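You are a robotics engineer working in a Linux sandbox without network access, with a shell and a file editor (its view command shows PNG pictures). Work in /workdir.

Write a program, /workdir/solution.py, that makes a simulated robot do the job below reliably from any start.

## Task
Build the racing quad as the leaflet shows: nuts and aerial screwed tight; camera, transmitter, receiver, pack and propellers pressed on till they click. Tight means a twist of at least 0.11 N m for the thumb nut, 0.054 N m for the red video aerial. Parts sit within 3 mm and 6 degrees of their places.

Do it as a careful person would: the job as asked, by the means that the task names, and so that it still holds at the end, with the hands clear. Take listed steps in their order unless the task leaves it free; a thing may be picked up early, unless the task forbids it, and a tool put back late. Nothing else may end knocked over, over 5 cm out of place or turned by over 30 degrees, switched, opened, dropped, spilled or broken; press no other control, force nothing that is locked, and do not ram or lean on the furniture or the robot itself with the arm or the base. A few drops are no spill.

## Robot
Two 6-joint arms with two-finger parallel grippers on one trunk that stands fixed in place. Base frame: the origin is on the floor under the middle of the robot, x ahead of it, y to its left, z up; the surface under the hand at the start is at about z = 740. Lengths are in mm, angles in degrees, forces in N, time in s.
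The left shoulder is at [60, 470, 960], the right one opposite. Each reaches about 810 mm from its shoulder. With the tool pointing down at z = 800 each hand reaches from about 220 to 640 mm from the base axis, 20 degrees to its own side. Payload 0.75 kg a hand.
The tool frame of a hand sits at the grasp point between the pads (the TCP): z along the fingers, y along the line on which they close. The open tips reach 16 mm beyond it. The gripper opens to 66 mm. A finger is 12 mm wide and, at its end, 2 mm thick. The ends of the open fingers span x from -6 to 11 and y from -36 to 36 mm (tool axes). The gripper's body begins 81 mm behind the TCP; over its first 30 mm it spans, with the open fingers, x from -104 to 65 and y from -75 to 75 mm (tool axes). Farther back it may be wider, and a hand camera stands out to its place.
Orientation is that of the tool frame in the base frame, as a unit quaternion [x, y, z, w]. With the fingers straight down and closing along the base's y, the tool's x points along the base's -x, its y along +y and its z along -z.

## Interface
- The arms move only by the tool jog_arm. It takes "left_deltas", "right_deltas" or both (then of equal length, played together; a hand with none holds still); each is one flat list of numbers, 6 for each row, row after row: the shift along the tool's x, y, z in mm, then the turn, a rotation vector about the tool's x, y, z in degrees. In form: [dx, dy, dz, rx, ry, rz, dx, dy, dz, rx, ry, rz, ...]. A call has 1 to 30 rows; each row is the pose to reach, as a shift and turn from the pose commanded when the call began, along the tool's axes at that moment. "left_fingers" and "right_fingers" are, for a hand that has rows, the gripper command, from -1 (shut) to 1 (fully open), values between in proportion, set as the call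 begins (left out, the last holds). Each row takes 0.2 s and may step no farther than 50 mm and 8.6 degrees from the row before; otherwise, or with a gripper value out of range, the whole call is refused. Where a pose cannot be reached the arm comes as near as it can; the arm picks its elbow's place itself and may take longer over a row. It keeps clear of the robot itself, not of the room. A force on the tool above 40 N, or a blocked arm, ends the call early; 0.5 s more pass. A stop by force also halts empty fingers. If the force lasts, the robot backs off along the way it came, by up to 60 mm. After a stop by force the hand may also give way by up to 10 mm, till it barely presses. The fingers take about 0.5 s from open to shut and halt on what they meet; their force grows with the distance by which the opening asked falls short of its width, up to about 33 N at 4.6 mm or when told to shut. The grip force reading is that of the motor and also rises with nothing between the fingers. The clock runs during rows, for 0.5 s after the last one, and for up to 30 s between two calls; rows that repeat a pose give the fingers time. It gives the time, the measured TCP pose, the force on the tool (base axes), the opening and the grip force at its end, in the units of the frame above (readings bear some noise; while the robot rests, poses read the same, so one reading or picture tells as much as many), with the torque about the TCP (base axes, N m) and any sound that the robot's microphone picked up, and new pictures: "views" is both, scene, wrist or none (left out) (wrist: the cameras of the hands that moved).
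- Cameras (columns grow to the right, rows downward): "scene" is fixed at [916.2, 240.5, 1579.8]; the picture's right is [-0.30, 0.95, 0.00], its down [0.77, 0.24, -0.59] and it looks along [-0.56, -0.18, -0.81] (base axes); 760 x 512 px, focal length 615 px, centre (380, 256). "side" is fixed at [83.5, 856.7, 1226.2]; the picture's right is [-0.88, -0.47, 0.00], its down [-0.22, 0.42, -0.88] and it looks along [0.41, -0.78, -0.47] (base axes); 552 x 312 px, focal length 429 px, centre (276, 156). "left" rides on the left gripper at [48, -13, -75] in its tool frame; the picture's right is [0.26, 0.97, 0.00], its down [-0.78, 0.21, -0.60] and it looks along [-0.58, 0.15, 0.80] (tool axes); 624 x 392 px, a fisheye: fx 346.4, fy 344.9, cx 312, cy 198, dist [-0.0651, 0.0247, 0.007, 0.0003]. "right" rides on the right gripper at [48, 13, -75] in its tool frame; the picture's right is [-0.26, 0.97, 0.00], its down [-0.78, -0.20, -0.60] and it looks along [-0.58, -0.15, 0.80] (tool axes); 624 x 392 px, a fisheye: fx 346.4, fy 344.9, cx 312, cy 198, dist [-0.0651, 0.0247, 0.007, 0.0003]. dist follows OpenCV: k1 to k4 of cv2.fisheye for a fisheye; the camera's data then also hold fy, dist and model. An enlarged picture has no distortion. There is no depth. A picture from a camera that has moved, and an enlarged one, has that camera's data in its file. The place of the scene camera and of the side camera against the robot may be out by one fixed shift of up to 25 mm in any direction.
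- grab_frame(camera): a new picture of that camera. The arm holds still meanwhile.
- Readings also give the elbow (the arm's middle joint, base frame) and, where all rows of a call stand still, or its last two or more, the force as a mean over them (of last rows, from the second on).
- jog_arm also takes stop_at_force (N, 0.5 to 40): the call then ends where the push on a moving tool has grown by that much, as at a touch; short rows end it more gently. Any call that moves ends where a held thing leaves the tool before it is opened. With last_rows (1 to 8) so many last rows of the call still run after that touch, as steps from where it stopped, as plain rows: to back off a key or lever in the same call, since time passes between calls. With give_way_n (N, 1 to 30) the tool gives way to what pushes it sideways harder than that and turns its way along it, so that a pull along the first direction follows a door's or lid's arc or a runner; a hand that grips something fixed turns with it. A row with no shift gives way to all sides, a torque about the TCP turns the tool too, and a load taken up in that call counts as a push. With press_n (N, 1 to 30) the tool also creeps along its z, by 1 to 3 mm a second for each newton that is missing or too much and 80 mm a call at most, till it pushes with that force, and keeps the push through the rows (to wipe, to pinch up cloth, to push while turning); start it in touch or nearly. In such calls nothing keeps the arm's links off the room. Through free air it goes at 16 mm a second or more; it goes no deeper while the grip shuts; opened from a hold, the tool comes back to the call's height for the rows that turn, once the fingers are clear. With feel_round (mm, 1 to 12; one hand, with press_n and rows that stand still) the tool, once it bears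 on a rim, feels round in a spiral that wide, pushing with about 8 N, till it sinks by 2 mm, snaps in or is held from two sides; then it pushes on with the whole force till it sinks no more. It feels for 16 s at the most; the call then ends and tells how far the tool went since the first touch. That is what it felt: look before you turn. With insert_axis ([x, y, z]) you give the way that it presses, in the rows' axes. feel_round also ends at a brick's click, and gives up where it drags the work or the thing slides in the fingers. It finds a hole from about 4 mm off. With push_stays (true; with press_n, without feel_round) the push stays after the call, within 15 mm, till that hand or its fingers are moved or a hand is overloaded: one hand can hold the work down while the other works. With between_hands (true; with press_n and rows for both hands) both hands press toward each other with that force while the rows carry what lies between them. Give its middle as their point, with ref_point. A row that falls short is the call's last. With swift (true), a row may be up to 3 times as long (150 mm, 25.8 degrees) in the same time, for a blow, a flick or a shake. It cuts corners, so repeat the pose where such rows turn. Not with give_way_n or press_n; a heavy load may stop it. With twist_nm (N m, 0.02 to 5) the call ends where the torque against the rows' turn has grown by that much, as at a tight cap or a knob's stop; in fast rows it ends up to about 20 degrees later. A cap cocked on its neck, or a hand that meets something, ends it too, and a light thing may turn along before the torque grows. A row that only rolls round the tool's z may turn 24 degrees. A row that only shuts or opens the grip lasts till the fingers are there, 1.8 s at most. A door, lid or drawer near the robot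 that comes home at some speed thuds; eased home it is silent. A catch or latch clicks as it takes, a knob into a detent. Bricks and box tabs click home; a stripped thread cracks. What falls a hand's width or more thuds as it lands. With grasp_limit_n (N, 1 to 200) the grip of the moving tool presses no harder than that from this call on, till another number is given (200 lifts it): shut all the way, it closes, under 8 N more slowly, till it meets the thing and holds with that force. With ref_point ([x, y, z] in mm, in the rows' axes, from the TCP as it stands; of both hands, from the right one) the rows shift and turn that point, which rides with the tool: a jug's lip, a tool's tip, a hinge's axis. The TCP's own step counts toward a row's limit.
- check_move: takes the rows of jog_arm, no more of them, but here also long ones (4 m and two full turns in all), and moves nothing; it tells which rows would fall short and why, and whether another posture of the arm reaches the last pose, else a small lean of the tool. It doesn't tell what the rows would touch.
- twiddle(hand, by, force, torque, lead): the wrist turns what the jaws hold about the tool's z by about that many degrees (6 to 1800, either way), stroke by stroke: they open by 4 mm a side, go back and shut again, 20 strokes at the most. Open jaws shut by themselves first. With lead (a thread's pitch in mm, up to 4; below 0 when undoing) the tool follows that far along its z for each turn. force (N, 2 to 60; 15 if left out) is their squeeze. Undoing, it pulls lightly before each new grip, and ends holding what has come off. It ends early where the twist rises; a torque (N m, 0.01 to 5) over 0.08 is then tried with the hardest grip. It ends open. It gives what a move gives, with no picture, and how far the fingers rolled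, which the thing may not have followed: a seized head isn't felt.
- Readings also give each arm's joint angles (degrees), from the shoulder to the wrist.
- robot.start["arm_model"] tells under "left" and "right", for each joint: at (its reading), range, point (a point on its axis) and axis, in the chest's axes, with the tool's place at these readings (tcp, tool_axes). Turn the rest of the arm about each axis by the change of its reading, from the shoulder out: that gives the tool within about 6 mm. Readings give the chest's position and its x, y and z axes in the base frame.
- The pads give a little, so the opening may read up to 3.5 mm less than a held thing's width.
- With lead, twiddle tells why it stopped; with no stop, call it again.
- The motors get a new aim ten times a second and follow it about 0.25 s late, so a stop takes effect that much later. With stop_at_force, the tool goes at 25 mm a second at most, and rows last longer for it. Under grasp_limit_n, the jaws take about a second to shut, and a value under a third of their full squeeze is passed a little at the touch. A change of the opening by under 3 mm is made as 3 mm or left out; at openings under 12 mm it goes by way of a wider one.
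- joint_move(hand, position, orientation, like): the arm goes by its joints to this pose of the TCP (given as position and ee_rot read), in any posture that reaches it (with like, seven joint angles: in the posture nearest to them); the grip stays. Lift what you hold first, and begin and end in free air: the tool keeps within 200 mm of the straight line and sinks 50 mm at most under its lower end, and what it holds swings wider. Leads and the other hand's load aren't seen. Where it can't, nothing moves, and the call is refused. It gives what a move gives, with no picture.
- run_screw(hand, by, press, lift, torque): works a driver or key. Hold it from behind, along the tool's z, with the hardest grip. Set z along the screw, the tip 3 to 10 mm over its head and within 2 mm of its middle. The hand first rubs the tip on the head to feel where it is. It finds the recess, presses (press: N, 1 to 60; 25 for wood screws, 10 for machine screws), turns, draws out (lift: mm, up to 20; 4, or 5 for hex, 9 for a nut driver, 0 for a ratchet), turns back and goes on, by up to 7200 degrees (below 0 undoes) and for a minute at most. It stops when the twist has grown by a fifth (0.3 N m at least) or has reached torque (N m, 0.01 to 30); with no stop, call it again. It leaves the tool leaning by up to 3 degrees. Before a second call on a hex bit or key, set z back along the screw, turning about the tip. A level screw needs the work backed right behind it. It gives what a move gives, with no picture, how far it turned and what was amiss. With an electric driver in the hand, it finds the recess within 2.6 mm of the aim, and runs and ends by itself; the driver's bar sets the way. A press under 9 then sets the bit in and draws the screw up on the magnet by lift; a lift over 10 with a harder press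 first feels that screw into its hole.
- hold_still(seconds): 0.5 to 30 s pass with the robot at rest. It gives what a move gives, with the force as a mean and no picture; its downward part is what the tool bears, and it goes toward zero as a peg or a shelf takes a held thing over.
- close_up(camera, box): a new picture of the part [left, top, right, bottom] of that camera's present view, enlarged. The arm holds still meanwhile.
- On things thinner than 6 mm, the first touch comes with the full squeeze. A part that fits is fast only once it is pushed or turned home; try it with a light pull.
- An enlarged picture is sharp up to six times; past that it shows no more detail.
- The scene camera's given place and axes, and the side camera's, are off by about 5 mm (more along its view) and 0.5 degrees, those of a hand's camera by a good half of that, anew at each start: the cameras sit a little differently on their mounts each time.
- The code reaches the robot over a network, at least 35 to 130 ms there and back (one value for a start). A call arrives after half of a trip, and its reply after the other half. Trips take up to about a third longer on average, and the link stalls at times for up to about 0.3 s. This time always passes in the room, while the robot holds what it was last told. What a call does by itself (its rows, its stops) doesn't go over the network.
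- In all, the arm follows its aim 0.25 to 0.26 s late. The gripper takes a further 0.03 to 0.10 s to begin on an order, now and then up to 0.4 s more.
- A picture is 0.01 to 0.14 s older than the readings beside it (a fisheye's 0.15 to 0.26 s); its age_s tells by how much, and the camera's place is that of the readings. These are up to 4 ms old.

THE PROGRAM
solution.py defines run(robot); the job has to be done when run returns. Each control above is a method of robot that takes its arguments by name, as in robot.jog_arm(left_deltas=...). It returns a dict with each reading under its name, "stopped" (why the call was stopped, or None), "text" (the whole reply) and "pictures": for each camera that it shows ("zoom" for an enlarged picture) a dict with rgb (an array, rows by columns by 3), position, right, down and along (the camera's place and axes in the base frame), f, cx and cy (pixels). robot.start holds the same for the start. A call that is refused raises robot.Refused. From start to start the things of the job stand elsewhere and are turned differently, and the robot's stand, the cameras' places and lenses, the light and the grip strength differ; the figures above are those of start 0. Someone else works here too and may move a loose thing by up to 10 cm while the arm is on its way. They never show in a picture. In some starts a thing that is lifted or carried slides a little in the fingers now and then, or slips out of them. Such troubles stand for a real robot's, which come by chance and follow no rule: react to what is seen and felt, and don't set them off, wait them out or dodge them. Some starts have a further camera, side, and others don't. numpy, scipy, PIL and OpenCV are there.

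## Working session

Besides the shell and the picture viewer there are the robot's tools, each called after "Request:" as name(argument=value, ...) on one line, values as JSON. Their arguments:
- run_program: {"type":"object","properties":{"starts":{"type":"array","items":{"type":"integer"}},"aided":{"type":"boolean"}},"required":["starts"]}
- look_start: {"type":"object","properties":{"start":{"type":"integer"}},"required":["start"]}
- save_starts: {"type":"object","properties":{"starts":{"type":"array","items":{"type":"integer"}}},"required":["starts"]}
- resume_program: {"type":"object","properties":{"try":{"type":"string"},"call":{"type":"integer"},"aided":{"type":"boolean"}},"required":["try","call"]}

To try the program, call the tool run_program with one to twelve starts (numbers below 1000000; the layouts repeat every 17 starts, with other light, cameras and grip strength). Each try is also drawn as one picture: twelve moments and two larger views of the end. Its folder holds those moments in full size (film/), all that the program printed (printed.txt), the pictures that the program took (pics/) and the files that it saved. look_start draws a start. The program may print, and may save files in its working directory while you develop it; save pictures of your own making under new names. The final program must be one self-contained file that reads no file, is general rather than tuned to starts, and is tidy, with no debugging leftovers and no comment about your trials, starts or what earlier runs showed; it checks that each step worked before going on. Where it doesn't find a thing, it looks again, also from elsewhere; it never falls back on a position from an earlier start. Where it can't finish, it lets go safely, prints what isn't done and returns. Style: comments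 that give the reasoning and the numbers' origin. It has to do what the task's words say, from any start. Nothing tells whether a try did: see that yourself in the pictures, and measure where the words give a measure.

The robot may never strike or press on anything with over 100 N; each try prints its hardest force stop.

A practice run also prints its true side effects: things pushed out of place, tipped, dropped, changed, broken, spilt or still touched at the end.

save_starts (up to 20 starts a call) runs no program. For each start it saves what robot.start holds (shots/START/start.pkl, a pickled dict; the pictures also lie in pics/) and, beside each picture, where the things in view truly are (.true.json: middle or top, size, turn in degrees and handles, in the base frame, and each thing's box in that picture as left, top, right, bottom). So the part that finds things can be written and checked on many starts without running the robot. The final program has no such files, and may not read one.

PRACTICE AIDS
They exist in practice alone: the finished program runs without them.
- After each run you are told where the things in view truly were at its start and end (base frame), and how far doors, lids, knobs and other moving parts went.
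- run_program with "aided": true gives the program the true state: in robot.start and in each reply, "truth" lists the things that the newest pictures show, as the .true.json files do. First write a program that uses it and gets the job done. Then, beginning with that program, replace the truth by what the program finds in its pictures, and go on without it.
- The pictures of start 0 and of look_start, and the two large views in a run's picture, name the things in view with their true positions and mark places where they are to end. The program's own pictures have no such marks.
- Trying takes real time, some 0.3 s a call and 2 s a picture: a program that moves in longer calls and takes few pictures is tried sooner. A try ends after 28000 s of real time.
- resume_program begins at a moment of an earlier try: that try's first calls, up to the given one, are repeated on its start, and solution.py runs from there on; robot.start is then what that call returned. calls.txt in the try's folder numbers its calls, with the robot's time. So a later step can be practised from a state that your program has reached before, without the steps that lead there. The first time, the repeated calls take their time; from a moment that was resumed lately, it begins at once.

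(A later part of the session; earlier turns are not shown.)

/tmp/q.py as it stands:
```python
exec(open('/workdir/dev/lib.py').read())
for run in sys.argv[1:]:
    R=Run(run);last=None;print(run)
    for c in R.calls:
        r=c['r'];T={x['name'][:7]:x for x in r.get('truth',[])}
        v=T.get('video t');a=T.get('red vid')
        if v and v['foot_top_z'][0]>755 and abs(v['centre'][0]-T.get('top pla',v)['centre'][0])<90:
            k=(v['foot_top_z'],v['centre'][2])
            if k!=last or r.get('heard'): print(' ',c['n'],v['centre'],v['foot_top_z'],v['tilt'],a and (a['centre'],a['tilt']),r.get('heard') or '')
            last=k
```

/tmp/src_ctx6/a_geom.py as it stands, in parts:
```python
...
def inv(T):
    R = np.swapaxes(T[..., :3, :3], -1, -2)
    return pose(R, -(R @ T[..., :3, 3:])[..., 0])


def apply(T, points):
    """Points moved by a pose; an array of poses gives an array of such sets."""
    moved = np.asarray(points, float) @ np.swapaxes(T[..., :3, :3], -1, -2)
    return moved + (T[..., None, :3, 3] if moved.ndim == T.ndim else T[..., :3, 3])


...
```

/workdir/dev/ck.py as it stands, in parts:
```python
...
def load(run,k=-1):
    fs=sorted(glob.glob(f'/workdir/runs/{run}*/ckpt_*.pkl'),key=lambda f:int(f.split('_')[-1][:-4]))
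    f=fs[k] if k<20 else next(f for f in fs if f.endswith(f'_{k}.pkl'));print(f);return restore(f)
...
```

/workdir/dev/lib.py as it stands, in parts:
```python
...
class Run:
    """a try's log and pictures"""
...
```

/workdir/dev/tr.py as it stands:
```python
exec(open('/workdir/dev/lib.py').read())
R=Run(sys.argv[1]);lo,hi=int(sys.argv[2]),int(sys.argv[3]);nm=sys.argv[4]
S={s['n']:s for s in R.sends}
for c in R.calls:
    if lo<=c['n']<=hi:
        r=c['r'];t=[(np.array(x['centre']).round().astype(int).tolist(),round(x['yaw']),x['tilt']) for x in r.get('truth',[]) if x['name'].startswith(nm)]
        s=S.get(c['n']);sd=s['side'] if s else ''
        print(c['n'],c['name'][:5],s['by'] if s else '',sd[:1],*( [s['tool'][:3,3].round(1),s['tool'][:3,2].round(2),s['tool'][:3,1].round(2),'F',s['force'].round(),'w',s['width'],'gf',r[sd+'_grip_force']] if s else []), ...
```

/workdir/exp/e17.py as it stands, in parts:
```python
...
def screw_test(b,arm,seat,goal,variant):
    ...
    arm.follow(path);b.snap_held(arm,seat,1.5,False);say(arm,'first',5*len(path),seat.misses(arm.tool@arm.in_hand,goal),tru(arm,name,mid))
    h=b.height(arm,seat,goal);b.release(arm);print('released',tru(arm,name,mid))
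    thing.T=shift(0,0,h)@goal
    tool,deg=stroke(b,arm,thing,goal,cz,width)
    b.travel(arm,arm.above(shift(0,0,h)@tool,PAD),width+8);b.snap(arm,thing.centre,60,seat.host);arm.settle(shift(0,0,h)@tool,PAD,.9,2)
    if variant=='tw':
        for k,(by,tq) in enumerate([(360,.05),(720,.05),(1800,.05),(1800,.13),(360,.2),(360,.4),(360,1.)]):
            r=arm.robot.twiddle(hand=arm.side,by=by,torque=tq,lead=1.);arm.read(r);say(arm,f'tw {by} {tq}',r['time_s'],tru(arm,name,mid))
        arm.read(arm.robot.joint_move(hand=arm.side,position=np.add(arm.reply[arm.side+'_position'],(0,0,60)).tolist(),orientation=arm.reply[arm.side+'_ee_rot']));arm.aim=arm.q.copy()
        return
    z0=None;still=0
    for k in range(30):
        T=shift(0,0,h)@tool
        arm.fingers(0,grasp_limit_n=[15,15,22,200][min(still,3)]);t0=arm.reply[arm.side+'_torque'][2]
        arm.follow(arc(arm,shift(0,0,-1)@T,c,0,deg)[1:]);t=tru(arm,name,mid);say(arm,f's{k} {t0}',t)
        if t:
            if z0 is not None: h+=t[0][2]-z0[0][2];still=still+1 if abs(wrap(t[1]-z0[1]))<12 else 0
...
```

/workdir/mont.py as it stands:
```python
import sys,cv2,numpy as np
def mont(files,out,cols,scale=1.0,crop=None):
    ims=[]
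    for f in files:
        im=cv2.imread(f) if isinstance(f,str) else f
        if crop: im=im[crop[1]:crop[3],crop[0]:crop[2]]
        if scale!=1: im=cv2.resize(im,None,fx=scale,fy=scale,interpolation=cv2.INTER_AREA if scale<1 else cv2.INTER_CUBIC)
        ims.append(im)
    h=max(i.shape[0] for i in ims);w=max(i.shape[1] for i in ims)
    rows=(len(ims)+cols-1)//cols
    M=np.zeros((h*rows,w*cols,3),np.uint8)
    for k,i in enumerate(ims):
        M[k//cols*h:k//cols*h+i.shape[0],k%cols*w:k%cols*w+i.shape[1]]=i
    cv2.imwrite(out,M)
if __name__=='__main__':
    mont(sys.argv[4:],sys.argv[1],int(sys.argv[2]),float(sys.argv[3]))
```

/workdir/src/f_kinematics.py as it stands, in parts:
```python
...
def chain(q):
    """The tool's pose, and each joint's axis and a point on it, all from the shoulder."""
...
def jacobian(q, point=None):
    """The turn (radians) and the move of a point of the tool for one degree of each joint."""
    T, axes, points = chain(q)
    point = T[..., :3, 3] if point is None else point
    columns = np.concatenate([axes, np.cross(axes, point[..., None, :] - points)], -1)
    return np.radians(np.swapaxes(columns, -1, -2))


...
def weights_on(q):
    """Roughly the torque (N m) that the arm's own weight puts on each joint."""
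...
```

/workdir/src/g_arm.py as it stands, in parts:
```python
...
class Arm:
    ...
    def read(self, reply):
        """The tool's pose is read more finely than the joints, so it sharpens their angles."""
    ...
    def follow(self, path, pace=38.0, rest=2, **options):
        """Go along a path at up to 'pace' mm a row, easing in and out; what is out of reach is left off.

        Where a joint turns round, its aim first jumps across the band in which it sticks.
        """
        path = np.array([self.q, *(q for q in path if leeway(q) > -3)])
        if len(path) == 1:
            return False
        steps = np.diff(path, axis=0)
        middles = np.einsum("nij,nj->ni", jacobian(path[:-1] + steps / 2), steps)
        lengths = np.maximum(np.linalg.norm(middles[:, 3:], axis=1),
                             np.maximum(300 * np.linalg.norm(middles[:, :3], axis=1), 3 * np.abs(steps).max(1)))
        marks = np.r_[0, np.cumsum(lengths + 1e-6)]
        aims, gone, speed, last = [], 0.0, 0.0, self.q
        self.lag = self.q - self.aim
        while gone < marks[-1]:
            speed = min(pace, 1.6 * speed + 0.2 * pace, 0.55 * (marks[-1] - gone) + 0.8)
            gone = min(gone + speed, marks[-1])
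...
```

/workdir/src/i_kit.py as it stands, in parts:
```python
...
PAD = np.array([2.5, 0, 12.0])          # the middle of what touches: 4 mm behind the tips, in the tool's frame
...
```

```bash
cd /workdir; cat runs/020_start0/printed.txt | cut -c1-130 | tail -22;  ls runs/020_start0 | head -30; python3 dev/show.py 020_start0 500 1400 stroke,check,push,engage | cut -c1-150 | tail -20
```

```text
layout 0
missing []
transmitter True ('left', 15.0, False) 52
transmitter True ('right', 11.9, False) 76
transmitter True ('left', 5.0, True) 100
[345] heard: snap
transmitter OK True clicks 1
top plate True ('left', 0.2, True) 351
top plate OK True clicks 1
receiver True ('left', 11.5, True) 420
[468] heard: snap
receiver OK True clicks 2
pack True ('left', 4.8, True) 479
pack True ('left', 0.2, True) 550
pack True ('left', 0.2, True) 694
pack True ('left', 0.5, True) 762
pack True ('left', 0.2, True) 882
pack True ('left', 1.0, True) 907
pack True ('left', 0.8, True) 1048
pack True ('left', 0.8, True) 1096
pack FAILED False clicks 2
cpu 97 MB 392
calls.txt
ckpt_1162.pkl
ckpt_347.pkl
ckpt_412.pkl
ckpt_46.pkl
ckpt_471.pkl
film
film.png
log.pkl
pics
printed.txt
solution.py
754 check q=0.69 misses=[-3.66 0.13 3.13 3.82 0.22 5.4] turn=5.25 tilt=5.24
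776 engage misses=[-0.34 -0.28 6.48 0.36 0.3 6.54] reading=6.84 force=[-1.8 1.7 4.8]
786 engage misses=[0.92 -0.31 6.46 0.93 0.34 6.69] reading=6.93 force=[-1.1 1.5 4.2]
816 engage misses=[1.37 -0.39 6.96 1.38 0.41 7.1] reading=7.19 force=[-0.1 1.2 4.0]
831 engage misses=[1.6 -0.26 6.96 1.67 0.36 7.16] reading=7.24 force=[-0.3 0.3 3.5]
842 engage misses=[-0.96 -0.25 6.97 0.97 0.26 7.09] reading=7.34 force=[-2.1 1.9 3.4]
861 engage misses=[1.99 -0.8 5.25 2.01 0.83 5.68] reading=5.39 force=[-0.4 -0.4 6.5]
874 check q=0.64 misses=[1.82 -0.37 2.83 1.96 0.43 5.02] turn=4.99 tilt=4.99
930 engage misses=[0.31 0.05 7.04 0.42 0.2 7.14] reading=7.32 force=[-1.1 1.2 2.8]
954 engage misses=[0.31 0.08 7.14 0.32 0.09 7.26] reading=7.24 force=[-2.2 0.3 3.9]
965 engage misses=[0.86 0.03 7.1 0.92 0.11 7.24] reading=7.03 force=[-0.5 0.5 3.3]
985 engage misses=[1.19 0.05 6.76 1.34 0.26 7.0] reading=7.32 force=[-1.6 0.9 3.7]
1016 engage misses=[-0.03 0.09 6.4 0.08 0.17 6.52] reading=6.81 force=[-0.7 0.9 5.1]
1027 engage misses=[1.75 0.09 5.69 1.81 0.17 5.7] reading=5.97 force=[-1.8 -0.2 4.6]
1040 check q=0.58 misses=[1.84 0.33 3.18 1.99 0.36 5.67] turn=5.23 tilt=5.23
1075 engage misses=[1.5 0.11 5.72 1.51 0.12 6.05] reading=6.35 force=[-0.8 1.0 4.6]
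1088 check q=0.63 misses=[1.31 0.31 3.08 1.46 0.36 5.48] turn=5.08 tilt=5.07
1119 engage misses=[1.81 -0.12 6.44 1.89 0.23 6.6] reading=6.39 force=[-0.8 0.3 3.1]
1149 engage misses=[1.77 -0.2 6.06 1.88 0.35 6.28] reading=6.65 force=[-0.8 1.3 2.9]
1162 check q=0.63 misses=[1.06 0.34 2.87 1.19 0.37 5.22] turn=4.87 tilt=4.87
```

```bash
cd /workdir; python3 /tmp/q.py 020_start9 | cut -c1-150 | tail -8; python3 - <<'E'
exec(open('/workdir/dev/lib.py').read())
R=Run('020_start9')
for c in R.calls:
    if c['n'] in (586,1227,1228,1331): print(c['r']['text'][:900],'\n',[x for x in c['r']['truth'] if 'video' in x['name']],'\n')
for run in ['020_start1','020_start3','020_start10']:
    R=Run(run);S={s['n']:s for s in R.sends}
    for c in R.calls:
        if c['r'].get('heard'): print(run,c['n'],S.get(c['n'],{}).get('by'),c['r']['heard'],S.get(c['n'],{}).get('force'))
E
```

```text
  1274 [602.0, -53.0, 772.0] [758.0, 785.0] 1 ([606.0, -53.0, 813.0], 1) 
  1275 [602.0, -53.0, 771.0] [758.0, 785.0] 1 ([606.0, -53.0, 813.0], 1) 
  1291 [602.0, -53.0, 772.0] [758.0, 785.0] 1 ([606.0, -53.0, 813.0], 1) 
  1292 [602.0, -53.0, 771.0] [758.0, 785.0] 1 ([606.0, -53.0, 813.0], 1) 
  1307 [602.0, -53.0, 772.0] [758.0, 785.0] 1 ([606.0, -53.0, 813.0], 1) 
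  1308 [602.0, -53.0, 771.0] [758.0, 785.0] 1 ([607.0, -53.0, 813.0], 1) 
  1329 [602.0, -53.0, 772.0] [758.0, 785.0] 0 ([606.0, -53.0, 813.0], 0) 
  1331 [602.0, -53.0, 771.0] [758.0, 785.0] 0 ([606.0, -53.0, 813.0], 0) 
time_s: 1305.1
left_position: [291.1, 443.1, 1035.0]
left_ee_rot: [0.02, 1.0, 0.013, 0.001]
left_ft_force: [-0.5, 0.0, 0.0]
left_torque: [0.02, 0.04, 0.03]
left_grip_width: 66.1
left_grip_force: 0.1
left_joint angles: [7.9, -23.7, 0.0, 118.3, -1.5, 85.5, 5.7]
left_elbow: [-5.1, 478.8, 1259.0]
right_position: [602.1, -57.2, 848.4]
right_ee_rot: [0.032, 0.931, -0.018, 0.364]
right_ft_force: [-4.1, -3.6, 2.1]
right_torque: [0.01, -0.03, 0.01]
right_grip_width: 17.1
right_grip_force: 11.2
right_joint angles: [46.2, 61.8, 0.0, 38.5, -39.2, 56.5, 65.6]
right_elbow: [262.8, -259.0, 1048.9]
right joints allow a turn about the tool's z of: [110.0, -240.0]
chest position: [0.0, -0.2, 960.1]
chest axes: [[1.0, 0.0, 0.0], [0.0, 1.0, 0.0], [0.0, 0.0, 1.0]]
heard: pop 
 [{'name': 'video transmitter', 'centre': [602.0, -51.0, 773.0], 'size': [24.0, 22.0, 27.0], 'yaw': -93.0, 'tilt': 1, 'foot_top_z': [759.0, 787.0]}, {'name': 'red video aerial', 'centre': [607.0, -51.0, 817.0], 'size': [18.0, 18.0, 74.0], 'yaw': -174.0, 'tilt': 1, 'foot_top_z': [780.0, 854.0]}] 

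time_s: 2687.9
left_position: [291.1, 443.1, 1035.0]
left_ee_rot: [0.02, 1.0, 0.013, 0.001]
left_ft_force: [0.8, -0.4, -0.1]
left_mean force: [0.15, 0.33, -0.24]
left_torque: [-0.01, -0.01, -0.03]
left_grip_width: 66.1
left_grip_force: 0.2
left_joint angles: [7.9, -23.7, 0.0, 118.3, -1.5, 85.5, 5.7]
left_elbow: [-5.1, 478.8, 1259.0]
right_position: [603.4, -61.8, 866.0]
right_ee_rot: [0.779, 0.559, 0.282, -0.038]
right_ft_force: [-2.1, -2.5, 18.9]
right_mean force: [-2.25, -1.82, 19.54]
right_torque: [0.13, -0.15, 0.03]
right_grip_width: 0.0
right_grip_force: 18.4
right_joint angles: [35.7, 53.6, 0.0, 47.3, 5.7, 46.3, 141.6]
right_elbow: [284.9, -308.1, 1090.1]
right joints allow a turn about the tool's z of: [30.0, -310.0]
chest position: [-0.3, -0.2, 960.1]
chest axes: [[1.0, 0.0, 0.0004], [0.0, 1.0, 0.0], [-0.0004, 0.0, 1.0]] 
 [{'name': 'video transmitter', 'centre': [602.0, -53.0, 771.0], 'size': [24.0, 22.0, 27.0], 'yaw': -93.0, 'tilt': 1, 'foot_top_z': [758.0, 785.0]}, {'name': 'red video aerial', 'centre': [607.0, -53.0, 813.0], 'size': [18.0, 18.0, 74.0], 'yaw': -93.0, 'tilt': 1, 'foot_top_z': [776.0, 850.0]}] 

time_s: 2689.6
left_position: [291.1, 443.1, 1035.0]
left_ee_rot: [0.02, 1.0, 0.013, 0.001]
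left_ft_force: [-0.4, -0.1, 0.4]
left_mean force: [0.04, 0.06, 0.12]
left_torque: [-0.01, 0.02, -0.03]
left_grip_width: 66.1
left_grip_force: 0.1
left_joint angles: [7.9, -23.7, 0.0, 118.3, -1.5, 85.5, 5.7]
left_elbow: [-5.1, 478.8, 1259.0]
right_position: [603.7, -61.7, 865.8]
right_ee_rot: [0.779, 0.558, 0.283, -0.038]
right_ft_force: [-1.1, -0.1, 23.8]
right_mean force: [-0.15, -0.51, 24.33]
right_torque: [0.03, -0.1, 0.0]
right_grip_width: 0.0
right_grip_force: 18.2
right_joint angles: [35.7, 53.6, 0.0, 47.4, 5.7, 46.2, 141.6]
right_elbow: [284.9, -308.1, 1090.1]
right joints allow a turn about the tool's z of: [30.0, -310.0]
chest position: [-0.4, -0.2, 960.1]
chest axes: [[1.0, 0.0, 0.0005], [0.0, 1.0, 0.0], [-0.0005, 0.0, 1.0]] 
 [{'name': 'video transmitter', 'centre': [602.0, -53.0, 771.0], 'size': [24.0, 22.0, 27.0], 'yaw': -93.0, 'tilt': 1, 'foot_top_z': [758.0, 785.0]}, {'name': 'red video aerial', 'centre': [607.0, -53.0, 813.0], 'size': [18.0, 18.0, 74.0], 'yaw': -93.0, 'tilt': 1, 'foot_top_z': [776.0, 850.0]}] 

time_s: 2903.2
left_position: [291.1, 443.1, 1035.0]
left_ee_rot: [0.02, 1.0, 0.013, 0.001]
left_ft_force: [0.4, -0.6, 0.4]
left_torque: [0.01, 0.02, -0.01]
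left_grip_width: 66.1
left_grip_force: 0.1
left_joint angles: [7.9, -23.7, 0.0, 118.3, -1.5, 85.5, 5.7]
left_elbow: [-5.1, 478.8, 1259.0]
right_position: [477.9, -52.1, 820.8]
right_ee_rot: [0.807, 0.581, 0.102, -0.029]
right_ft_force: [-2.6, -2.9, 6.1]
right_torque: [-0.01, 0.01, -0.01]
right_grip_width: 0.0
right_grip_force: 19.1
right_joint angles: [44.5, 48.9, 0.0, 59.9, 1.8, 59.2, 152.3]
right_elbow: [248.9, -283.8, 1113.0]
right joints allow a turn about the tool's z of: [20.0, -320.0]
chest position: [-0.2, -0.1, 959.8]
chest axes: [[1.0, 0.0, 0.0001], [0.0, 1.0, 0.0], [-0.0001, 0.0, 1.0]] 
 [{'name': 'video transmitter', 'centre': [602.0, -53.0, 771.0], 'size': [24.0, 22.0, 27.0], 'yaw': -93.0, 'tilt': 0, 'foot_top_z': [758.0, 785.0]}, {'name': 'red video aerial', 'centre': [606.0, -53.0, 813.0], 'size': [18.0, 18.0, 74.0], 'yaw': -93.0, 'tilt': 0, 'foot_top_z': [776.0, 850.0]}] 

020_start1 536 press snap [ 0.28  0.56 18.02]
020_start1 612 press snap [ 0.33  0.06 30.95]
020_start1 613 press pop [-0.6 -0.8  8.5]
020_start1 628 press snap [-0.17  0.45 18.74]
020_start1 701 press snap [-0.48 -0.71 25.19]
020_start1 802 press snap [ 4.12  2.56 20.87]
020_start1 803 press pop [-3.9 -3.   8.9]
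020_start1 822 press snap [ 1.12  1.36 20.74]
020_start3 415 press snap [-1.67 -2.19 19.27]
020_start3 475 press snap [ 0.26 -0.37 20.64]
020_start3 535 press snap [-0.44 -0.7  20.36]
020_start3 683 press snap [-2.95  1.9  18.94]
020_start10 327 press snap [-0.29 -0.64 20.78]
020_start10 415 press snap [-2.29  1.8  20.6 ]
020_start10 473 press snap [ 0.83 -0.98 20.22]
020_start10 588 press snap [-0.87  0.46 23.09]
```

```bash
cd /workdir; grep -h "heard" runs/020_*/printed.txt | sed 's/\[[0-9]*\] //' | sort | uniq -c; cut -c1-110 runs/020_start7/printed.txt | head -30; python3 dev/show.py 020_start7 330 420 | cut -c1-170 | grep -v " turn "; python3 dev/tr.py 020_start7 334 392 "zzz" | grep -v close| cut -c1-170
```

```text
      4 heard: pop
     22 heard: snap
      1 heard: thud, thud, thud
layout 7
missing []
top plate True ('left', 2.4, True) 99
top plate OK True clicks 0
thumb nut True ('right', 0.2, True) 166
[340] STOPPED stopped in row 13 (right hand): the held thing left the tool; the commanded pose is now th
thumb nut OK False clicks 0
thumb nut True ('right', 0.2, True) 390
thumb nut True ('right', 0.2, True) 403
thumb nut True ('right', 0.2, True) 415
thumb nut True ('right', 0.2, True) 427
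thumb nut True ('right', 0.2, True) 440
thumb nut True ('right', 0.2, True) 452
thumb nut True ('right', 0.2, True) 465
thumb nut True ('right', 0.2, True) 477
thumb nut FAILED False clicks 0
thumb nut True ('right', 0.3, True) 490
thumb nut True ('right', 0.2, True) 502
thumb nut True ('right', 0.3, True) 515
thumb nut True ('right', 0.2, True) 528
thumb nut True ('right', 0.2, True) 540
thumb nut True ('right', 0.2, True) 552
thumb nut True ('right', 0.2, True) 564
thumb nut True ('right', 0.2, True) 576
thumb nut FAILED False clicks 0
cpu 109 MB 342
333 stroke side=right lean=0.25 degrees=330
347 check q=0.86 misses=[[-2.8 -0.27 -0.82]] turn=1.4 tilt=1.38
351 sight q=0.85 off=[0.04 0.01 0.09 -0.52 5.01 -2.09]
355 stroke side=right lean=0.26 degrees=330
364 check q=0.85 misses=[[-0.22 -0.14 -0.05]] turn=0.42 tilt=0.39
364 stroke side=right lean=0.25 degrees=330
373 check q=0.86 misses=[[-0.22 -0.08 -0.01]] turn=0.24 tilt=0.08
373 stroke side=right lean=0.25 degrees=330
382 check q=0.86 misses=[[-0.26 -0.07 -0.02]] turn=0.29 tilt=0.23
386 sight q=0.82 off=[0.0 -0.0 -0.0 0.41 -0.01 -0.51]
393 hover q=0.74 off=[0.0 0.0 0.0 -0.15 0.14 -0.01]
399 sight q=0.82 off=[0.0 0.01 0.0 0.0 -0.04 -0.04]
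405 hover q=0.74 off=[-0.0 0.0 -0.0 -0.13 0.11 -0.07]
411 sight q=0.83 off=[-0.0 0.0 0.0 0.04 -0.13 0.18]
417 hover q=0.79 off=[0.0 -0.0 -0.0 0.13 -0.1 -0.05]
334 jog_a follow r [391.7 -40.2 846.6] [-0.02  0.01 -1.  ] [ 0.61 -0.8  -0.02] F [ 3.  4. -1.] w 22.1 gf 0.1 []  
336 jog_a settle r [391.2 -37.8 817.8] [ 0.   -0.01 -1.  ] [ 0.65 -0.76  0.01] F [-0. -0.  0.] w 22.1 gf 0.2 []  
337 jog_a follow r [390.8 -39.2 848.8] [-0.03  0.01 -1.  ] [ 0.61 -0.79 -0.02] F [ 3.  3. -1.] w 22.1 gf 0.0 []  
338 jog_a settle r [390.7 -37.1 818.7] [ 0. -0. -1.] [ 0.65 -0.76  0.  ] F [1. 1. 0.] w 22.1 gf 0.0 []  
339 jog_a fingers r [390.2 -36.9 818.5] [ 0. -0. -1.] [ 0.64 -0.76  0.  ] F [-1. -1.  2.] w 13.0 gf 15.5 []  
340 jog_a swing r [394.6 -44.6 816.2] [-0. -0. -1.] [-0.53 -0.85  0.  ] F [ 2. -1.  2.] w 0.8 gf 0.1 [] stopped in row 13 (right hand): the held 
341 jog_a fingers r [395.  -44.9 816.1] [-0. -0. -1.] [-0.53 -0.85  0.  ] F [1. 1. 0.] w 21.8 gf 0.1 []  
342 jog_a fingers r [395. -45. 816.] [-0. -0. -1.] [-0.53 -0.85  0.  ] F [1. 1. 0.] w 21.8 gf 0.0 []  
343 jog_a follow r [394.8 -45.2 857.4] [ 0.  0. -1.] [-0.53 -0.85 -0.  ] F [ 0.  0. -2.] w 21.8 gf 0.1 []  
344 jog_a follow r [411.7 -56.3 874. ] [-0.17  0.01 -0.98] [-0.67 -0.73  0.11] F [-3. -3. -0.] w 65.9 gf 0.1 []  
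346 jog_a follow r [352.8 -58.  869. ] [ 0.55 -0.03 -0.83] [-0.66 -0.62 -0.42] F [ 1.  3. -1.] w 65.9 gf 0.0 []  
348 jog_a follow r [352.7 -57.1 868.9] [ 0.56 -0.03 -0.83] [-0.66 -0.61 -0.43] F [0. 1. 1.] w 65.9 gf 0.1 []  
350 jog_a follow r [414.1 -58.7 868.8] [-0.18  0.   -0.98] [-0.67 -0.73  0.12] F [-4. -4. -0.] w 65.9 gf 0.0 []  
352 jog_a follow r [408.7 -56.4 868.5] [-0.18  0.   -0.98] [-0.67 -0.73  0.12] F [ 5.  5. -0.] w 65.9 gf 0.0 []  
354 jog_a follow r [350.3 -57.6 862.8] [ 0.55 -0.04 -0.83] [-0.67 -0.62 -0.41] F [ 2.  4. -1.] w 65.9 gf 0.1 []  
356 jog_a follow r [387.5 -39.2 852.3] [-0.02  0.02 -1.  ] [ 0.61 -0.79 -0.03] F [-3. -4.  0.] w 21.4 gf 0.1 []  
358 jog_a settle r [386.9 -35.1 824.2] [-0.    0.01 -1.  ] [ 0.64 -0.77 -0.01] F [1. 1. 1.] w 21.4 gf 0.1 []  
359 jog_a fingers r [386.9 -35.2 823.8] [-0.    0.01 -1.  ] [ 0.64 -0.77 -0.01] F [1. 0. 1.] w 21.4 gf 0.1 []  
360 jog_a follow r [386.  -35.3 863.9] [-0.    0.02 -1.  ] [ 0.64 -0.76 -0.01] F [ 0.  0. -2.] w 21.4 gf 0.1 []  
361 jog_a follow r [409.1 -59.2 871.8] [-0.03  0.26 -0.97] [ 0.2  -0.95 -0.26] F [ 3.  3. -1.] w 65.9 gf 0.0 []  
363 jog_a follow r [374.2  -2.5 869.4] [ 0.39 -0.29 -0.87] [ 0.68 -0.55  0.49] F [-2. -4. -0.] w 65.9 gf 0.0 []  
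365 jog_a follow r [387.8 -38.9 846.2] [-0.02  0.01 -1.  ] [ 0.61 -0.79 -0.02] F [ 3.  4. -0.] w 21.6 gf 0.0 []  
367 jog_a settle r [386.8 -35.4 820. ] [-0.    0.02 -1.  ] [ 0.64 -0.77 -0.02] F [0. 0. 2.] w 21.6 gf 0.1 []  
368 jog_a fingers r [386.7 -35.5 819.7] [-0.01  0.02 -1.  ] [ 0.64 -0.77 -0.02] F [-0. -0.  1.] w 21.6 gf 0.0 []  
369 jog_a follow r [386.8 -35.1 860.5] [ 0.    0.02 -1.  ] [ 0.64 -0.76 -0.01] F [ 1.  1. -2.] w 21.6 gf 0.1 []  
370 jog_a follow r [409.4 -58.  867.7] [-0.03  0.26 -0.97] [ 0.2  -0.95 -0.26] F [ 2.  2. -1.] w 65.4 gf 0.1 []  
372 jog_a follow r [374.8  -1.9 864.4] [ 0.39 -0.3  -0.87] [ 0.68 -0.55  0.49] F [-1. -3.  0.] w 65.4 gf 0.0 []  
374 jog_a follow r [388.2 -38.5 845.8] [-0.02  0.01 -1.  ] [ 0.61 -0.79 -0.02] F [ 3.  4. -1.] w 21.3 gf 0.0 []  
376 jog_a settle r [386.7 -35.2 820. ] [-0.    0.02 -1.  ] [ 0.64 -0.77 -0.01] F [0. 0. 1.] w 21.3 gf 0.0 []  
377 jog_a fingers r [386.5 -35.4 819.7] [-0.    0.01 -1.  ] [ 0.64 -0.77 -0.01] F [-0.  0.  1.] w 21.3 gf 0.0 []  
378 jog_a follow r [386.  -35.5 858.6] [-0.    0.02 -1.  ] [ 0.65 -0.76 -0.01] F [ 0. -0. -2.] w 21.3 gf 0.0 []  
379 jog_a follow r [410.  -58.9 867.9] [-0.02  0.26 -0.97] [ 0.2  -0.95 -0.26] F [ 3.  3. -0.] w 65.4 gf 0.0 []  
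381 jog_a follow r [374.4  -1.5 865.5] [ 0.39 -0.3  -0.87] [ 0.68 -0.54  0.49] F [-1. -3.  0.] w 65.4 gf 0.0 []  
383 jog_a follow r [461.2 -46.3 857.6] [ 0.65 -0.3  -0.7 ] [ 0.36 -0.69  0.63] F [ 2.  4. -1.] w 65.4 gf 0.0 []  
385 jog_a follow r [ 481.9 -112.   865.9] [ 0.42  0.28 -0.86] [-0.03 -0.95 -0.33] F [ 3.  2. -1.] w 65.4 gf 0.0 []  
387 jog_a follow r [ 493.2 -228.3  827. ] [ 0.16  0.21 -0.96] [-0.54 -0.8  -0.27] F [-0.  0.  0.] w 65.4 gf 0.0 []  
389 jog_a follow r [ 488.4 -160.6  822.8] [ 0.29 -0.39 -0.87] [ 0.52 -0.71  0.49] F [-1. -1.  1.] w 65.4 gf 0.1 []  
391 jog_a   []  
392 jog_a follow r [ 494.7 -198.3  800.6] [-0.2   0.02 -0.98] [0.05 1.   0.01] F [ 0. -0.  1.] w 23.8 gf 0.0 []  
```

```bash
cd /workdir; cat src/f_kinematics.py | head -95; python3 - <<'E'
exec(open('/workdir/dev/lib.py').read())
import re,collections
cnt=collections.Counter()
for d in sorted(glob.glob('/workdir/runs/020_*'))+sorted(glob.glob('/workdir/runs/01[6-9]_*')):
    R=Run(d.split('/')[-1])
    for c in R.calls:
        r=c['r']
        if r.get('stopped'): cnt[re.sub(r'[\d.]+','#',r['stopped'])]+=1
        for l in r['text'].split('\n'):
            k=l.split(':')[0]
            cnt['K '+re.sub(r'left|right|[\d.]+','#',k)[:120]]+=1
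        if c['name']=='joint_move': print(d[-10:],c['kw'],r[c['kw']['hand']+'_position'],r[c['kw']['hand']+'_ee_rot'])
for k,v in cnt.items(): print(v,k)
E
```

```text
# ============================================================================
# The arm: waist, shoulder and elbow, then roll, pitch and roll at the wrist.
# Lengths and limits are those of robot.start["arm_model"].
# ============================================================================
UPPER = np.array([59.55, 0, 300.0])
FORE, HAND = 300.0, 199.8
CRANK = np.degrees(np.arctan2(UPPER[0], UPPER[2]))     # the elbow's angle with the arm straight
LOWEST = np.array([-175, -104, CRANK + 13, -175, 12, -175])
HIGHEST = np.array([175, 70, 178, 175, 126, 175])


def chain(q):
    """The tool's pose, and each joint's axis and a point on it, all from the shoulder."""
    R, p, axes, points = np.eye(3), np.zeros(q.shape[:-1] + (3,)), [], []
    for j, (axis, link) in enumerate(zip((2, 1, 1, 2, 1, 2), (0 * Z, UPPER, FORE * Z, 0 * Z, 0 * Z, HAND * Z))):
        R = R @ spin(axis, q[..., j])
        axes.append(R[..., axis])
        points.append(p)
        p = p + R @ link
    return pose(R, p), np.stack(axes, -2), np.stack(points, -2)


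def jacobian(q, point=None):
    """The turn (radians) and the move of a point of the tool for one degree of each joint."""
    T, axes, points = chain(q)
    point = T[..., :3, 3] if point is None else point
    columns = np.concatenate([axes, np.cross(axes, point[..., None, :] - points)], -1)
    return np.radians(np.swapaxes(columns, -1, -2))


def solve_joints(T):
    """The angles that reach poses given from the shoulder, elbow up; NaN where too far."""
    R = T[..., :3, :3]
    x, y, z = np.moveaxis(T[..., :3, 3] - HAND * R[..., 2], -1, 0)
    upper = norm(UPPER)
    cos = (x * x + y * y + z * z - upper ** 2 - FORE ** 2) / (2 * upper * FORE)
    bend = np.arccos(np.where(np.abs(cos) < 1, cos, np.nan))
    waist, elbow = np.degrees(np.arctan2(y, x)), np.degrees(bend) + CRANK
    lift = np.arctan2(np.hypot(x, y), z) - np.arctan2(FORE * np.sin(bend), upper + FORE * cos)
    lift = np.degrees(lift) - CRANK
    M = spin(1, -lift - elbow) @ spin(2, -waist) @ R
    wrist = [np.arctan2(M[..., 1, 2], M[..., 0, 2]), np.arccos(np.clip(M[..., 2, 2], -1, 1)),
             np.arctan2(M[..., 2, 1], -M[..., 2, 0])]
    return np.stack([waist, lift, elbow, *np.degrees(wrist)], -1)


def leeway(q):
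    """The degrees left to the nearest limit; far below 0 for a pose that is out of reach."""
    return np.nan_to_num(np.minimum(q - LOWEST, HIGHEST - q).min(-1), nan=-999)


def weights_on(q):
    """Roughly the torque (N m) that the arm's own weight puts on each joint."""
    T, axes, points = chain(q)
    elbow, wrist = points[..., 2, :], points[..., 3, :]
    masses = ((1, 0.8, 0.6 * elbow), (2, 0.5, (elbow + wrist) / 2), (5, 0.9, wrist + 100 * T[..., :3, 2]))
    return sum(kg * 0.00981 * (np.cross(at[..., None, :] - points, -Z) * axes).sum(-1) * (np.arange(6) <= last)
               for last, kg, at in masses)


class Calibration:
    """What lies between an arm's readings and the truth, learnt from its camera's fixes.

    Each joint is off by a constant, by its load and a little by its own angle;
    the shoulder stands and leans a little amiss, and so does the camera.
    """

    SPREAD = np.r_[np.full(6, 3.0), np.full(6, 0.5), np.full(12, 0.35), np.full(3, 0.5), np.full(3, 8.0),
                   np.full(3, 0.4), np.full(3, 1.5)]
    MIDDLE = np.array([0, 30, 70, 0, 70, 0.0])
    ROUGH = np.diag(np.r_[np.radians([0.12] * 3), [0.45] * 3] ** 2)     # what the model leaves over

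    def __init__(self, shoulder, mount):
        self.shoulder, self.mount = shoulder, mount
        self.x, self.covariance = np.zeros(len(self.SPREAD)), np.diag(self.SPREAD ** 2)
        self.fixes = []

    def _terms(self, q):
        a = np.radians(q - self.MIDDLE)
        return np.stack([np.ones_like(q), weights_on(q), np.sin(a), np.cos(a) - 1], -2)

    def _offsets(self, q):
        return (self._terms(q) * self.x[:24].reshape(4, 6)).sum(-2)

    @property
    def _base(self):
        return pose(exp_rot(np.radians(self.x[24:27])), self.shoulder + self.x[27:30])

    @property
    def flange(self):
        """The tool's frame, as the camera sees the fingers, against the arm's last link."""
        return pose(exp_rot(np.radians(self.x[30:33])), self.x[33:36])

    def tool(self, q):
        return self._base @ chain(q + self._offsets(q))[0] @ self.flangeTraceback (most recent call last):
  File "<stdin>", line 5, in <module>
  File "<string>", line 25, in __init__
FileNotFoundError: [Errno 2] No such file or directory: '/workdir/runs/018_start0/log.pkl'
```

```bash
cd /workdir; python3 - <<'E'
exec(open('/workdir/dev/lib.py').read())
import re,collections
cnt=collections.Counter()
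for d in sorted(glob.glob('/workdir/runs/020_*'))+sorted(glob.glob('/workdir/runs/01[679]_*')):
    R=Run(d.split('/')[-1])
    for c in R.calls:
        r=c['r']
        if r.get('stopped'): cnt[re.sub(r'[\d.]+','#',r['stopped'])]+=1
        for l in r['text'].split('\n'):
            k=l.split(':')[0]
            if not re.match(r'(left|right)_|time|chest|stopped',k): cnt['K '+re.sub(r'left|right|[\d.]+','#',l)[:200]]+=1
        if c['name']=='joint_move': print(d[-10:],c['kw'],r[c['kw']['hand']+'_position'],r[c['kw']['hand']+'_ee_rot'])
for k,v in cnt.items(): print(v,k)
E
cat > dev/t_off.py <<'E'
exec(open('/workdir/dev/lib.py').read())
# offset between believed and actual command, seen at the ends of settles
for run in sys.argv[1:]:
    R=Run(run);C={c['n']:c for c in R.calls};print(run,'stops',[c['n'] for c in R.calls if c['r'].get('stopped')])
    for side in ('left','right'):
        S=[s for s in R.sends if s['by']=='settle' and s['side']==side]
        for k in range(0,len(S),14):
            P=S[k:k+14];d=np.array([s['q']-s['aim']+s['way']*np.array([0.16,0.37,0.31,0.14,0.17,0.03]) for s in P])
            print(' ',side[0],P[0]['n'],np.median(d,0).round(2),d.std(0).round(2))
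E
python3 dev/t_off.py 020_start7 020_start9 020_start1 | cut -c1-130
```

```text
019_start4 {'hand': 'left', 'position': [379.7, 24.9, 878.3], 'orientation': [-0.028, 0.999, 0.011, -0.012]} [376.2, 29.9, 853.4] [-0.028, 0.999, 0.031, -0.025]
10819 K # joints allow a turn about the tool's z of: [#, -#]
3514 K # times; it has an f, cx and cy of its own
27 K heard: snap
9 K # joints allow a turn about the tool's z of: [#, #]
5 K heard: pop
8 stopped in row # (right hand): the held thing left the tool; the commanded pose is now the measured one
5 stopped in row # (left hand): the held thing left the tool; the commanded pose is now the measured one
1 K heard: thud, thud, thud
7 the jaws are shut, and hold nothing
7 K fingers rolled: #
7 K strokes: #
020_start7 stops [340]
  l 102 [-0.05  0.28 -0.65 -0.14  0.53  0.32] [0.08 0.23 0.28 0.2  0.3  0.16]
  l 139 [-0.01  0.34 -0.67 -0.2   0.43  0.27] [0.04 0.06 0.23 0.08 0.25 0.1 ]
  r 169 [-0.01  0.41 -0.2  -0.58  0.25  0.28] [0.06 0.17 0.19 0.16 0.2  0.18]
  r 239 [-0.02  0.46 -0.27 -0.52  0.36  0.19] [0.06 0.35 0.23 0.34 0.27 0.15]
  r 394 [ 0.   -0.09 -0.15  0.61  0.17 -0.2 ] [0.08 0.12 0.16 0.2  0.2  0.22]
  r 567 [ 0.01 -0.07 -0.12  0.67  0.08 -0.26] [0.02 0.05 0.03 0.01 0.02 0.18]
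020_start9 stops []
  l 56 [-0.04  0.17 -0.31 -0.76  0.46  0.32] [0.06 0.16 0.28 0.37 0.31 0.13]
  r 80 [ 0.08  0.29 -0.47  0.06  0.39  0.09] [0.11 0.19 0.28 0.18 0.32 0.22]
  r 162 [-0.03  0.27 -0.45  0.09  0.47 -0.03] [0.09 0.13 0.23 0.23 0.25 0.2 ]
  r 248 [ 0.    0.1  -0.13 -0.01  0.18  0.14] [0.06 0.13 0.2  0.12 0.24 0.09]
  r 291 [-0.02  0.11  0.   -0.03  0.2   0.02] [0.04 0.14 0.26 0.45 0.22 0.26]
  r 441 [-0.04  0.49 -0.15  0.29  0.31  0.03] [0.04 0.11 0.21 0.09 0.16 0.1 ]
  r 475 [-0.02  0.22  0.06  0.14  0.25  0.17] [0.07 0.22 0.19 0.3  0.26 0.28]
  r 557 [-0.    0.35 -0.02  0.09  0.36  0.23] [0.03 0.13 0.24 0.21 0.2  0.26]
  r 644 [-0.01  0.29  0.11  0.02  0.18  0.14] [0.04 0.17 0.33 0.14 0.26 0.19]
  r 801 [-0.01 -0.01  0.91  0.09 -0.34 -0.14] [0.04 0.18 0.38 0.2  0.2  0.23]
  r 1023 [-0.04 -0.31  1.29  0.22 -0.28 -0.13] [0.05 0.16 0.28 0.18 0.15 0.18]
  r 1140 [-0.06 -0.47  1.67  0.36 -0.57 -0.22] [0.03 0.15 0.29 0.16 0.18 0.24]
  r 1255 [ 0.03 -0.31  0.92  0.12 -0.36  0.21] [0.06 0.09 0.23 0.3  0.21 0.25]
020_start1 stops []
  l 129 [-0.09  0.06 -0.1  -0.44  0.37  0.15] [0.07 0.34 0.53 0.34 0.41 0.32]
  l 247 [-0.18  0.07  0.03 -0.82  0.3   0.28] [0.1  0.29 0.52 0.39 0.34 0.25]
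  r 168 [-0.02  0.1  -0.16 -0.05  0.14  0.2 ] [0.05 0.12 0.09 0.15 0.19 0.13]
  r 202 [ 0.    0.64 -0.56 -0.17  0.42  0.24] [0.08 0.45 0.58 0.2  0.36 0.18]
  r 304 [-0.04  0.8  -1.03 -0.29  0.74  0.41] [0.08 0.42 0.55 0.16 0.38 0.16]
  r 383 [-0.08  0.24 -0.21  0.05  0.47  0.06] [0.1  0.12 0.24 0.24 0.21 0.24]
  r 464 [-0.06 -0.03 -0.12  0.16  0.52  0.03] [0.11 0.21 0.21 0.34 0.2  0.22]
  r 523 [-0.06  0.12 -0.07  0.01  0.4   0.04] [0.11 0.19 0.28 0.37 0.24 0.22]
  r 575 [-0.05  0.11 -0.09 -0.18  0.28  0.16] [0.08 0.14 0.23 0.18 0.19 0.16]
  r 624 [ 0.03  0.32 -0.54  0.19  0.65  0.18] [0.12 0.26 0.29 0.28 0.25 0.21]
  r 692 [ 0.05  0.44 -0.6   0.27  0.49  0.07] [0.11 0.31 0.43 0.37 0.24 0.3 ]
  r 755 [-0.07  0.9  -1.21 -0.2   0.95  0.36] [0.09 0.31 0.47 0.3  0.34 0.32]
  r 791 [-0.08  0.57 -0.8  -0.2   0.67  0.36] [0.07 0.05 0.12 0.28 0.14 0.31]
```

```bash
cd /workdir; cat > dev/t_E.py <<'E'
exec(open('/workdir/dev/lib.py').read())
# data: (group, kind, aim, q, way)
D=[]
for d in sorted(glob.glob('/workdir/runs/020_*')):
    R=Run(d.split('/')[-1]);C={c['n']:c for c in R.calls};seg={'left':0,'right':0}
    for s in R.sends:
        c=C[s['n']]
        if c['r'].get('stopped'): seg[s['side']]+=1;continue
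        D.append(dict(g=(d.split('_')[-1],s['side'],seg[s['side']]),by=s['by'],aim=s['aim'],q=s['q'],q0=s['q0'],way=s['way'],n=s['n'],F=s['force'],tag=s['tag'],w=s['width'],t=s['t']))
pickle.dump(D,open('/tmp/D.pkl','wb'));print(len(D))
E
python3 dev/t_E.py; cat > dev/t_E2.py <<'E'
exec(open('/workdir/dev/lib.py').read())
D=pickle.load(open('/tmp/D.pkl','rb'))
S=[d for d in D if d['by']=='settle' and abs(d['F'][2])<4]
G=sorted({d['g'] for d in S});G=[g for g in G if sum(d['g']==g for d in S)>5];S=[d for d in S if d['g'] in G]
def JE(aim):
    J=jacobian(aim,np.array([300.,0,0]));return np.linalg.inv(J)   # joint change for a world twist about (300,0,0)
def rows(d,useE=True):
    w=weights_on(d['aim']);A=np.zeros((6,24+6*len(G)))
    for j in range(6): A[j,j]=d['way'][j];A[j,6+j]=w[j];A[j,12+j]=d['way'][j]*abs(w[j]);A[j,18+j]=1
    if useE: k=24+6*G.index(d['g']);A[:,k:k+6]=JE(d['aim'])*np.r_[[np.radians(1)]*3,1,1,1]
    return A
y=np.array([d['q']-d['aim'] for d in S]);Js=np.array([jacobian(d['aim'],apply(chain(d['aim'])[0],PAD)) for d in S])
for useE in (False,True):
    A=np.array([rows(d,useE) for d in S]);W=np.ones(len(S))
    for it in range(3):
        sw=1/np.array([.08,.15,.2,.2,.2,.2]);M=(A*sw[:,None]*W[:,None,None]).reshape(-1,A.shape[2]);reg=np.r_[np.full(18,1.),np.full(6,5.),np.tile([1,1,1,.2,.2,.2],len(G))]
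        x=np.linalg.solve(M.T@M+np.diag(reg**2),M.T@(y*sw*W[:,None]).ravel());r=y-A@x;W=1/np.sqrt(1+((r*sw)**2).sum(1)/12)
    c=np.einsum('nij,nj->ni',Js,r)
    print('E',useE,'joint sd',r.std(0).round(3),'cart sd',c[:,3:].std(0).round(2),'mad',1.48*np.median(np.abs(c[:,3:]),0).round(2));print(x[:24].reshape(4,6).round(3))
for k,g in enumerate(G):
    m=np.array([d['g']==g for d in S]);print(g,m.sum(),x[24+6*k:30+6*k].round(2),c[m,3:].std(0).round(2))
pickle.dump((S,r,c),open('/tmp/res.pkl','wb'))
E
python3 dev/t_E2.py
```

```text
7955
E False joint sd [0.1  0.43 0.74 0.31 0.42 0.33] cart sd [1.08 1.25 1.92] mad [0.96 1.18 1.78]
[[-0.17 -2.11  0.61 -0.19 -0.6  -0.18]
 [ 0.    0.13 -0.23  0.19  0.69 -0.  ]
 [ 0.    0.13 -0.23  0.2   0.37 -0.  ]
 [ 0.01 -0.08  0.02  0.04  0.02  0.01]]
E True joint sd [0.08 0.23 0.4  0.18 0.29 0.23] cart sd [0.85 0.7  1.43] mad [0.8  0.67 1.41]
[[-0.18 -0.4  -0.58 -0.23 -0.26 -0.17]
 [ 0.    0.05  0.11  0.36  0.18 -0.  ]
 [ 0.    0.05  0.11  0.3   0.05  0.  ]
 [ 0.01 -0.02 -0.02 -0.    0.01  0.01]]
('start0', 'left', 0) 318 [-0.58 -0.81 -0.01  1.55 -1.26  3.51] [0.73 0.67 1.34]
('start1', 'left', 0) 24 [-1.09 -0.59  0.01  0.05 -1.7   2.01] [0.75 0.8  0.98]
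('start1', 'right', 0) 141 [ 0.56 -0.78 -0.01  1.48  0.83  3.63] [0.78 0.76 1.58]
('start10', 'left', 0) 75 [-0.52 -0.91  0.02  0.83 -0.93  3.53] [0.59 0.54 1.2 ]
('start10', 'right', 0) 21 [ 0.99 -0.71 -0.01  0.82  1.37  2.18] [0.53 0.51 1.11]
('start13', 'left', 0) 11 [-0.61 -0.83  0.07  0.01 -1.65  3.47] [0.64 0.52 1.35]
('start13', 'right', 0) 304 [ 0.67 -0.69  0.01  1.44  2.17  2.99] [0.87 0.73 1.56]
('start15', 'right', 0) 149 [ 0.59 -0.78  0.25  4.17  1.14  0.93] [1.21 0.77 1.69]
('start2', 'left', 0) 13 [-0.62 -0.81  0.03  1.47 -1.49  2.26] [0.44 0.65 1.29]
('start2', 'right', 0) 25 [ 1.   -0.87 -0.03  1.06  1.2   1.89] [0.44 0.55 1.11]
('start2', 'right', 2) 12 [ 1.4  -0.9  -0.02  0.77 -0.39  0.56] [0.66 0.54 0.69]
('start3', 'left', 0) 50 [-0.89 -0.7   0.03  1.11 -1.74  2.47] [0.72 0.74 1.45]
('start3', 'right', 0) 65 [ 0.75 -0.65 -0.02  1.15  1.54  2.18] [0.96 0.68 1.44]
('start5', 'left', 0) 73 [-0.71 -0.64  0.16 -0.27 -1.89  2.82] [0.99 0.74 1.07]
('start5', 'right', 0) 9 [ 0.92 -0.73  0.    1.63  0.53  1.86] [0.46 0.56 1.28]
('start6', 'right', 0) 43 [ 0.51 -0.77  0.06  2.24  1.36  2.69] [0.79 0.5  1.16]
('start6', 'right', 1) 46 [ 0.98 -1.12 -0.05  0.16  0.47  3.57] [0.68 0.65 1.29]
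('start7', 'left', 0) 15 [-1.03 -0.66  0.02  0.4  -1.59  2.02] [0.41 0.7  1.27]
('start7', 'right', 0) 22 [ 0.17 -0.88  0.11  2.43  0.63  4.07] [0.46 0.42 1.03]
('start7', 'right', 1) 19 [ 1.04 -0.74  0.04  1.1   0.82  2.39] [0.5  0.34 0.56]
('start9', 'left', 0) 7 [-1.04 -0.74  0.07  0.6  -1.48  2.23] [0.52 0.43 1.27]
('start9', 'right', 0) 162 [ 0.77 -0.62 -0.2  -0.8   0.88  1.75] [0.83 0.7  1.56]
```

```bash
cd /workdir; cat dev/t_eng.py; python3 dev/t_eng.py 020 transmitter receiver thumb top | cut -c1-150 | head -75
```

```text
exec(open('/workdir/dev/lib.py').read())
ENT={'motor arm':27,'speed controller':22,'flight controller':13,'transmitter':7,'camera':6,'top plate':12,'thumb nut':9,'receiver':5,'pack':9,'aerial':7,'purple propeller':8.1,'green propeller':8.1}
rows={}
for d in sorted(glob.glob('/workdir/runs/'+sys.argv[1]+'*')):
    R=Run(d.split('/')[-1]) if not d.endswith('start1') else Run(d.split('/')[-1]);S={s['n']:s for s in R.sends}
    for i,n in enumerate(R.notes):
        if n['what']=='engage':
            a=[m for m in R.notes[:i] if m['what']=='aim'][-1];s=S[n['call']-1];T=s['tool']
            rows.setdefault(n['tag'],[]).append(f"{d.split('start')[-1]}:{n['call']} L{angle(T[:3,2],-Z):.0f} a{a['misses'][0].round(1).tolist()} e[{n['misses'][0][0]:.1f} {n['misses'][0][1]:.1f}] h{n['misses'][:,2].max():.1f} F{n['force'][2]:.0f}".replace(', ',' '))
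for k,v in rows.items():
    if len(sys.argv)>2 and k[:4] not in sys.argv[2]: continue
    print('==',k,ENT.get(k))
    for i in range(0,min(len(v),30),3): print('  ',' | '.join(v[i:i+3]))
== transmitter 7
   0:127 L20 a[0.4 0.2 0.7] e[-0.3 0.6] h5.5 F6 | 0:169 L22 a[0.4 -0.4 0.1] e[-0.3 0.4] h4.9 F9 | 0:196 L23 a[0.2 -0.3 1.0] e[0.7 0.1] h6.3 F10
   0:206 L25 a[-0.2 -0.1 -0.7] e[0.9 -0.1] h6.4 F10 | 0:262 L24 a[0.1 0.4 -0.9] e[0.9 -0.1] h6.6 F8 | 0:298 L24 a[-0.5 0.3 -0.1] e[2.8 0.1] h6.5 F7
   0:321 L23 a[-0.2 -0.2 0.4] e[-1.0 0.3] h3.6 F6 | 13:176 L21 a[-0.4 0.3 -0.7] e[0.2 0.1] h3.4 F1 | 6:174 L4 a[0.2 0.3 -0.9] e[0.5 0.6] h6.2 F7
   6:224 L4 a[0.4 0.1 -0.7] e[0.3 0.4] h1.3 F4 | 9:128 L37 a[0.4 0.2 0.3] e[0.9 0.8] h1.3 F2
```

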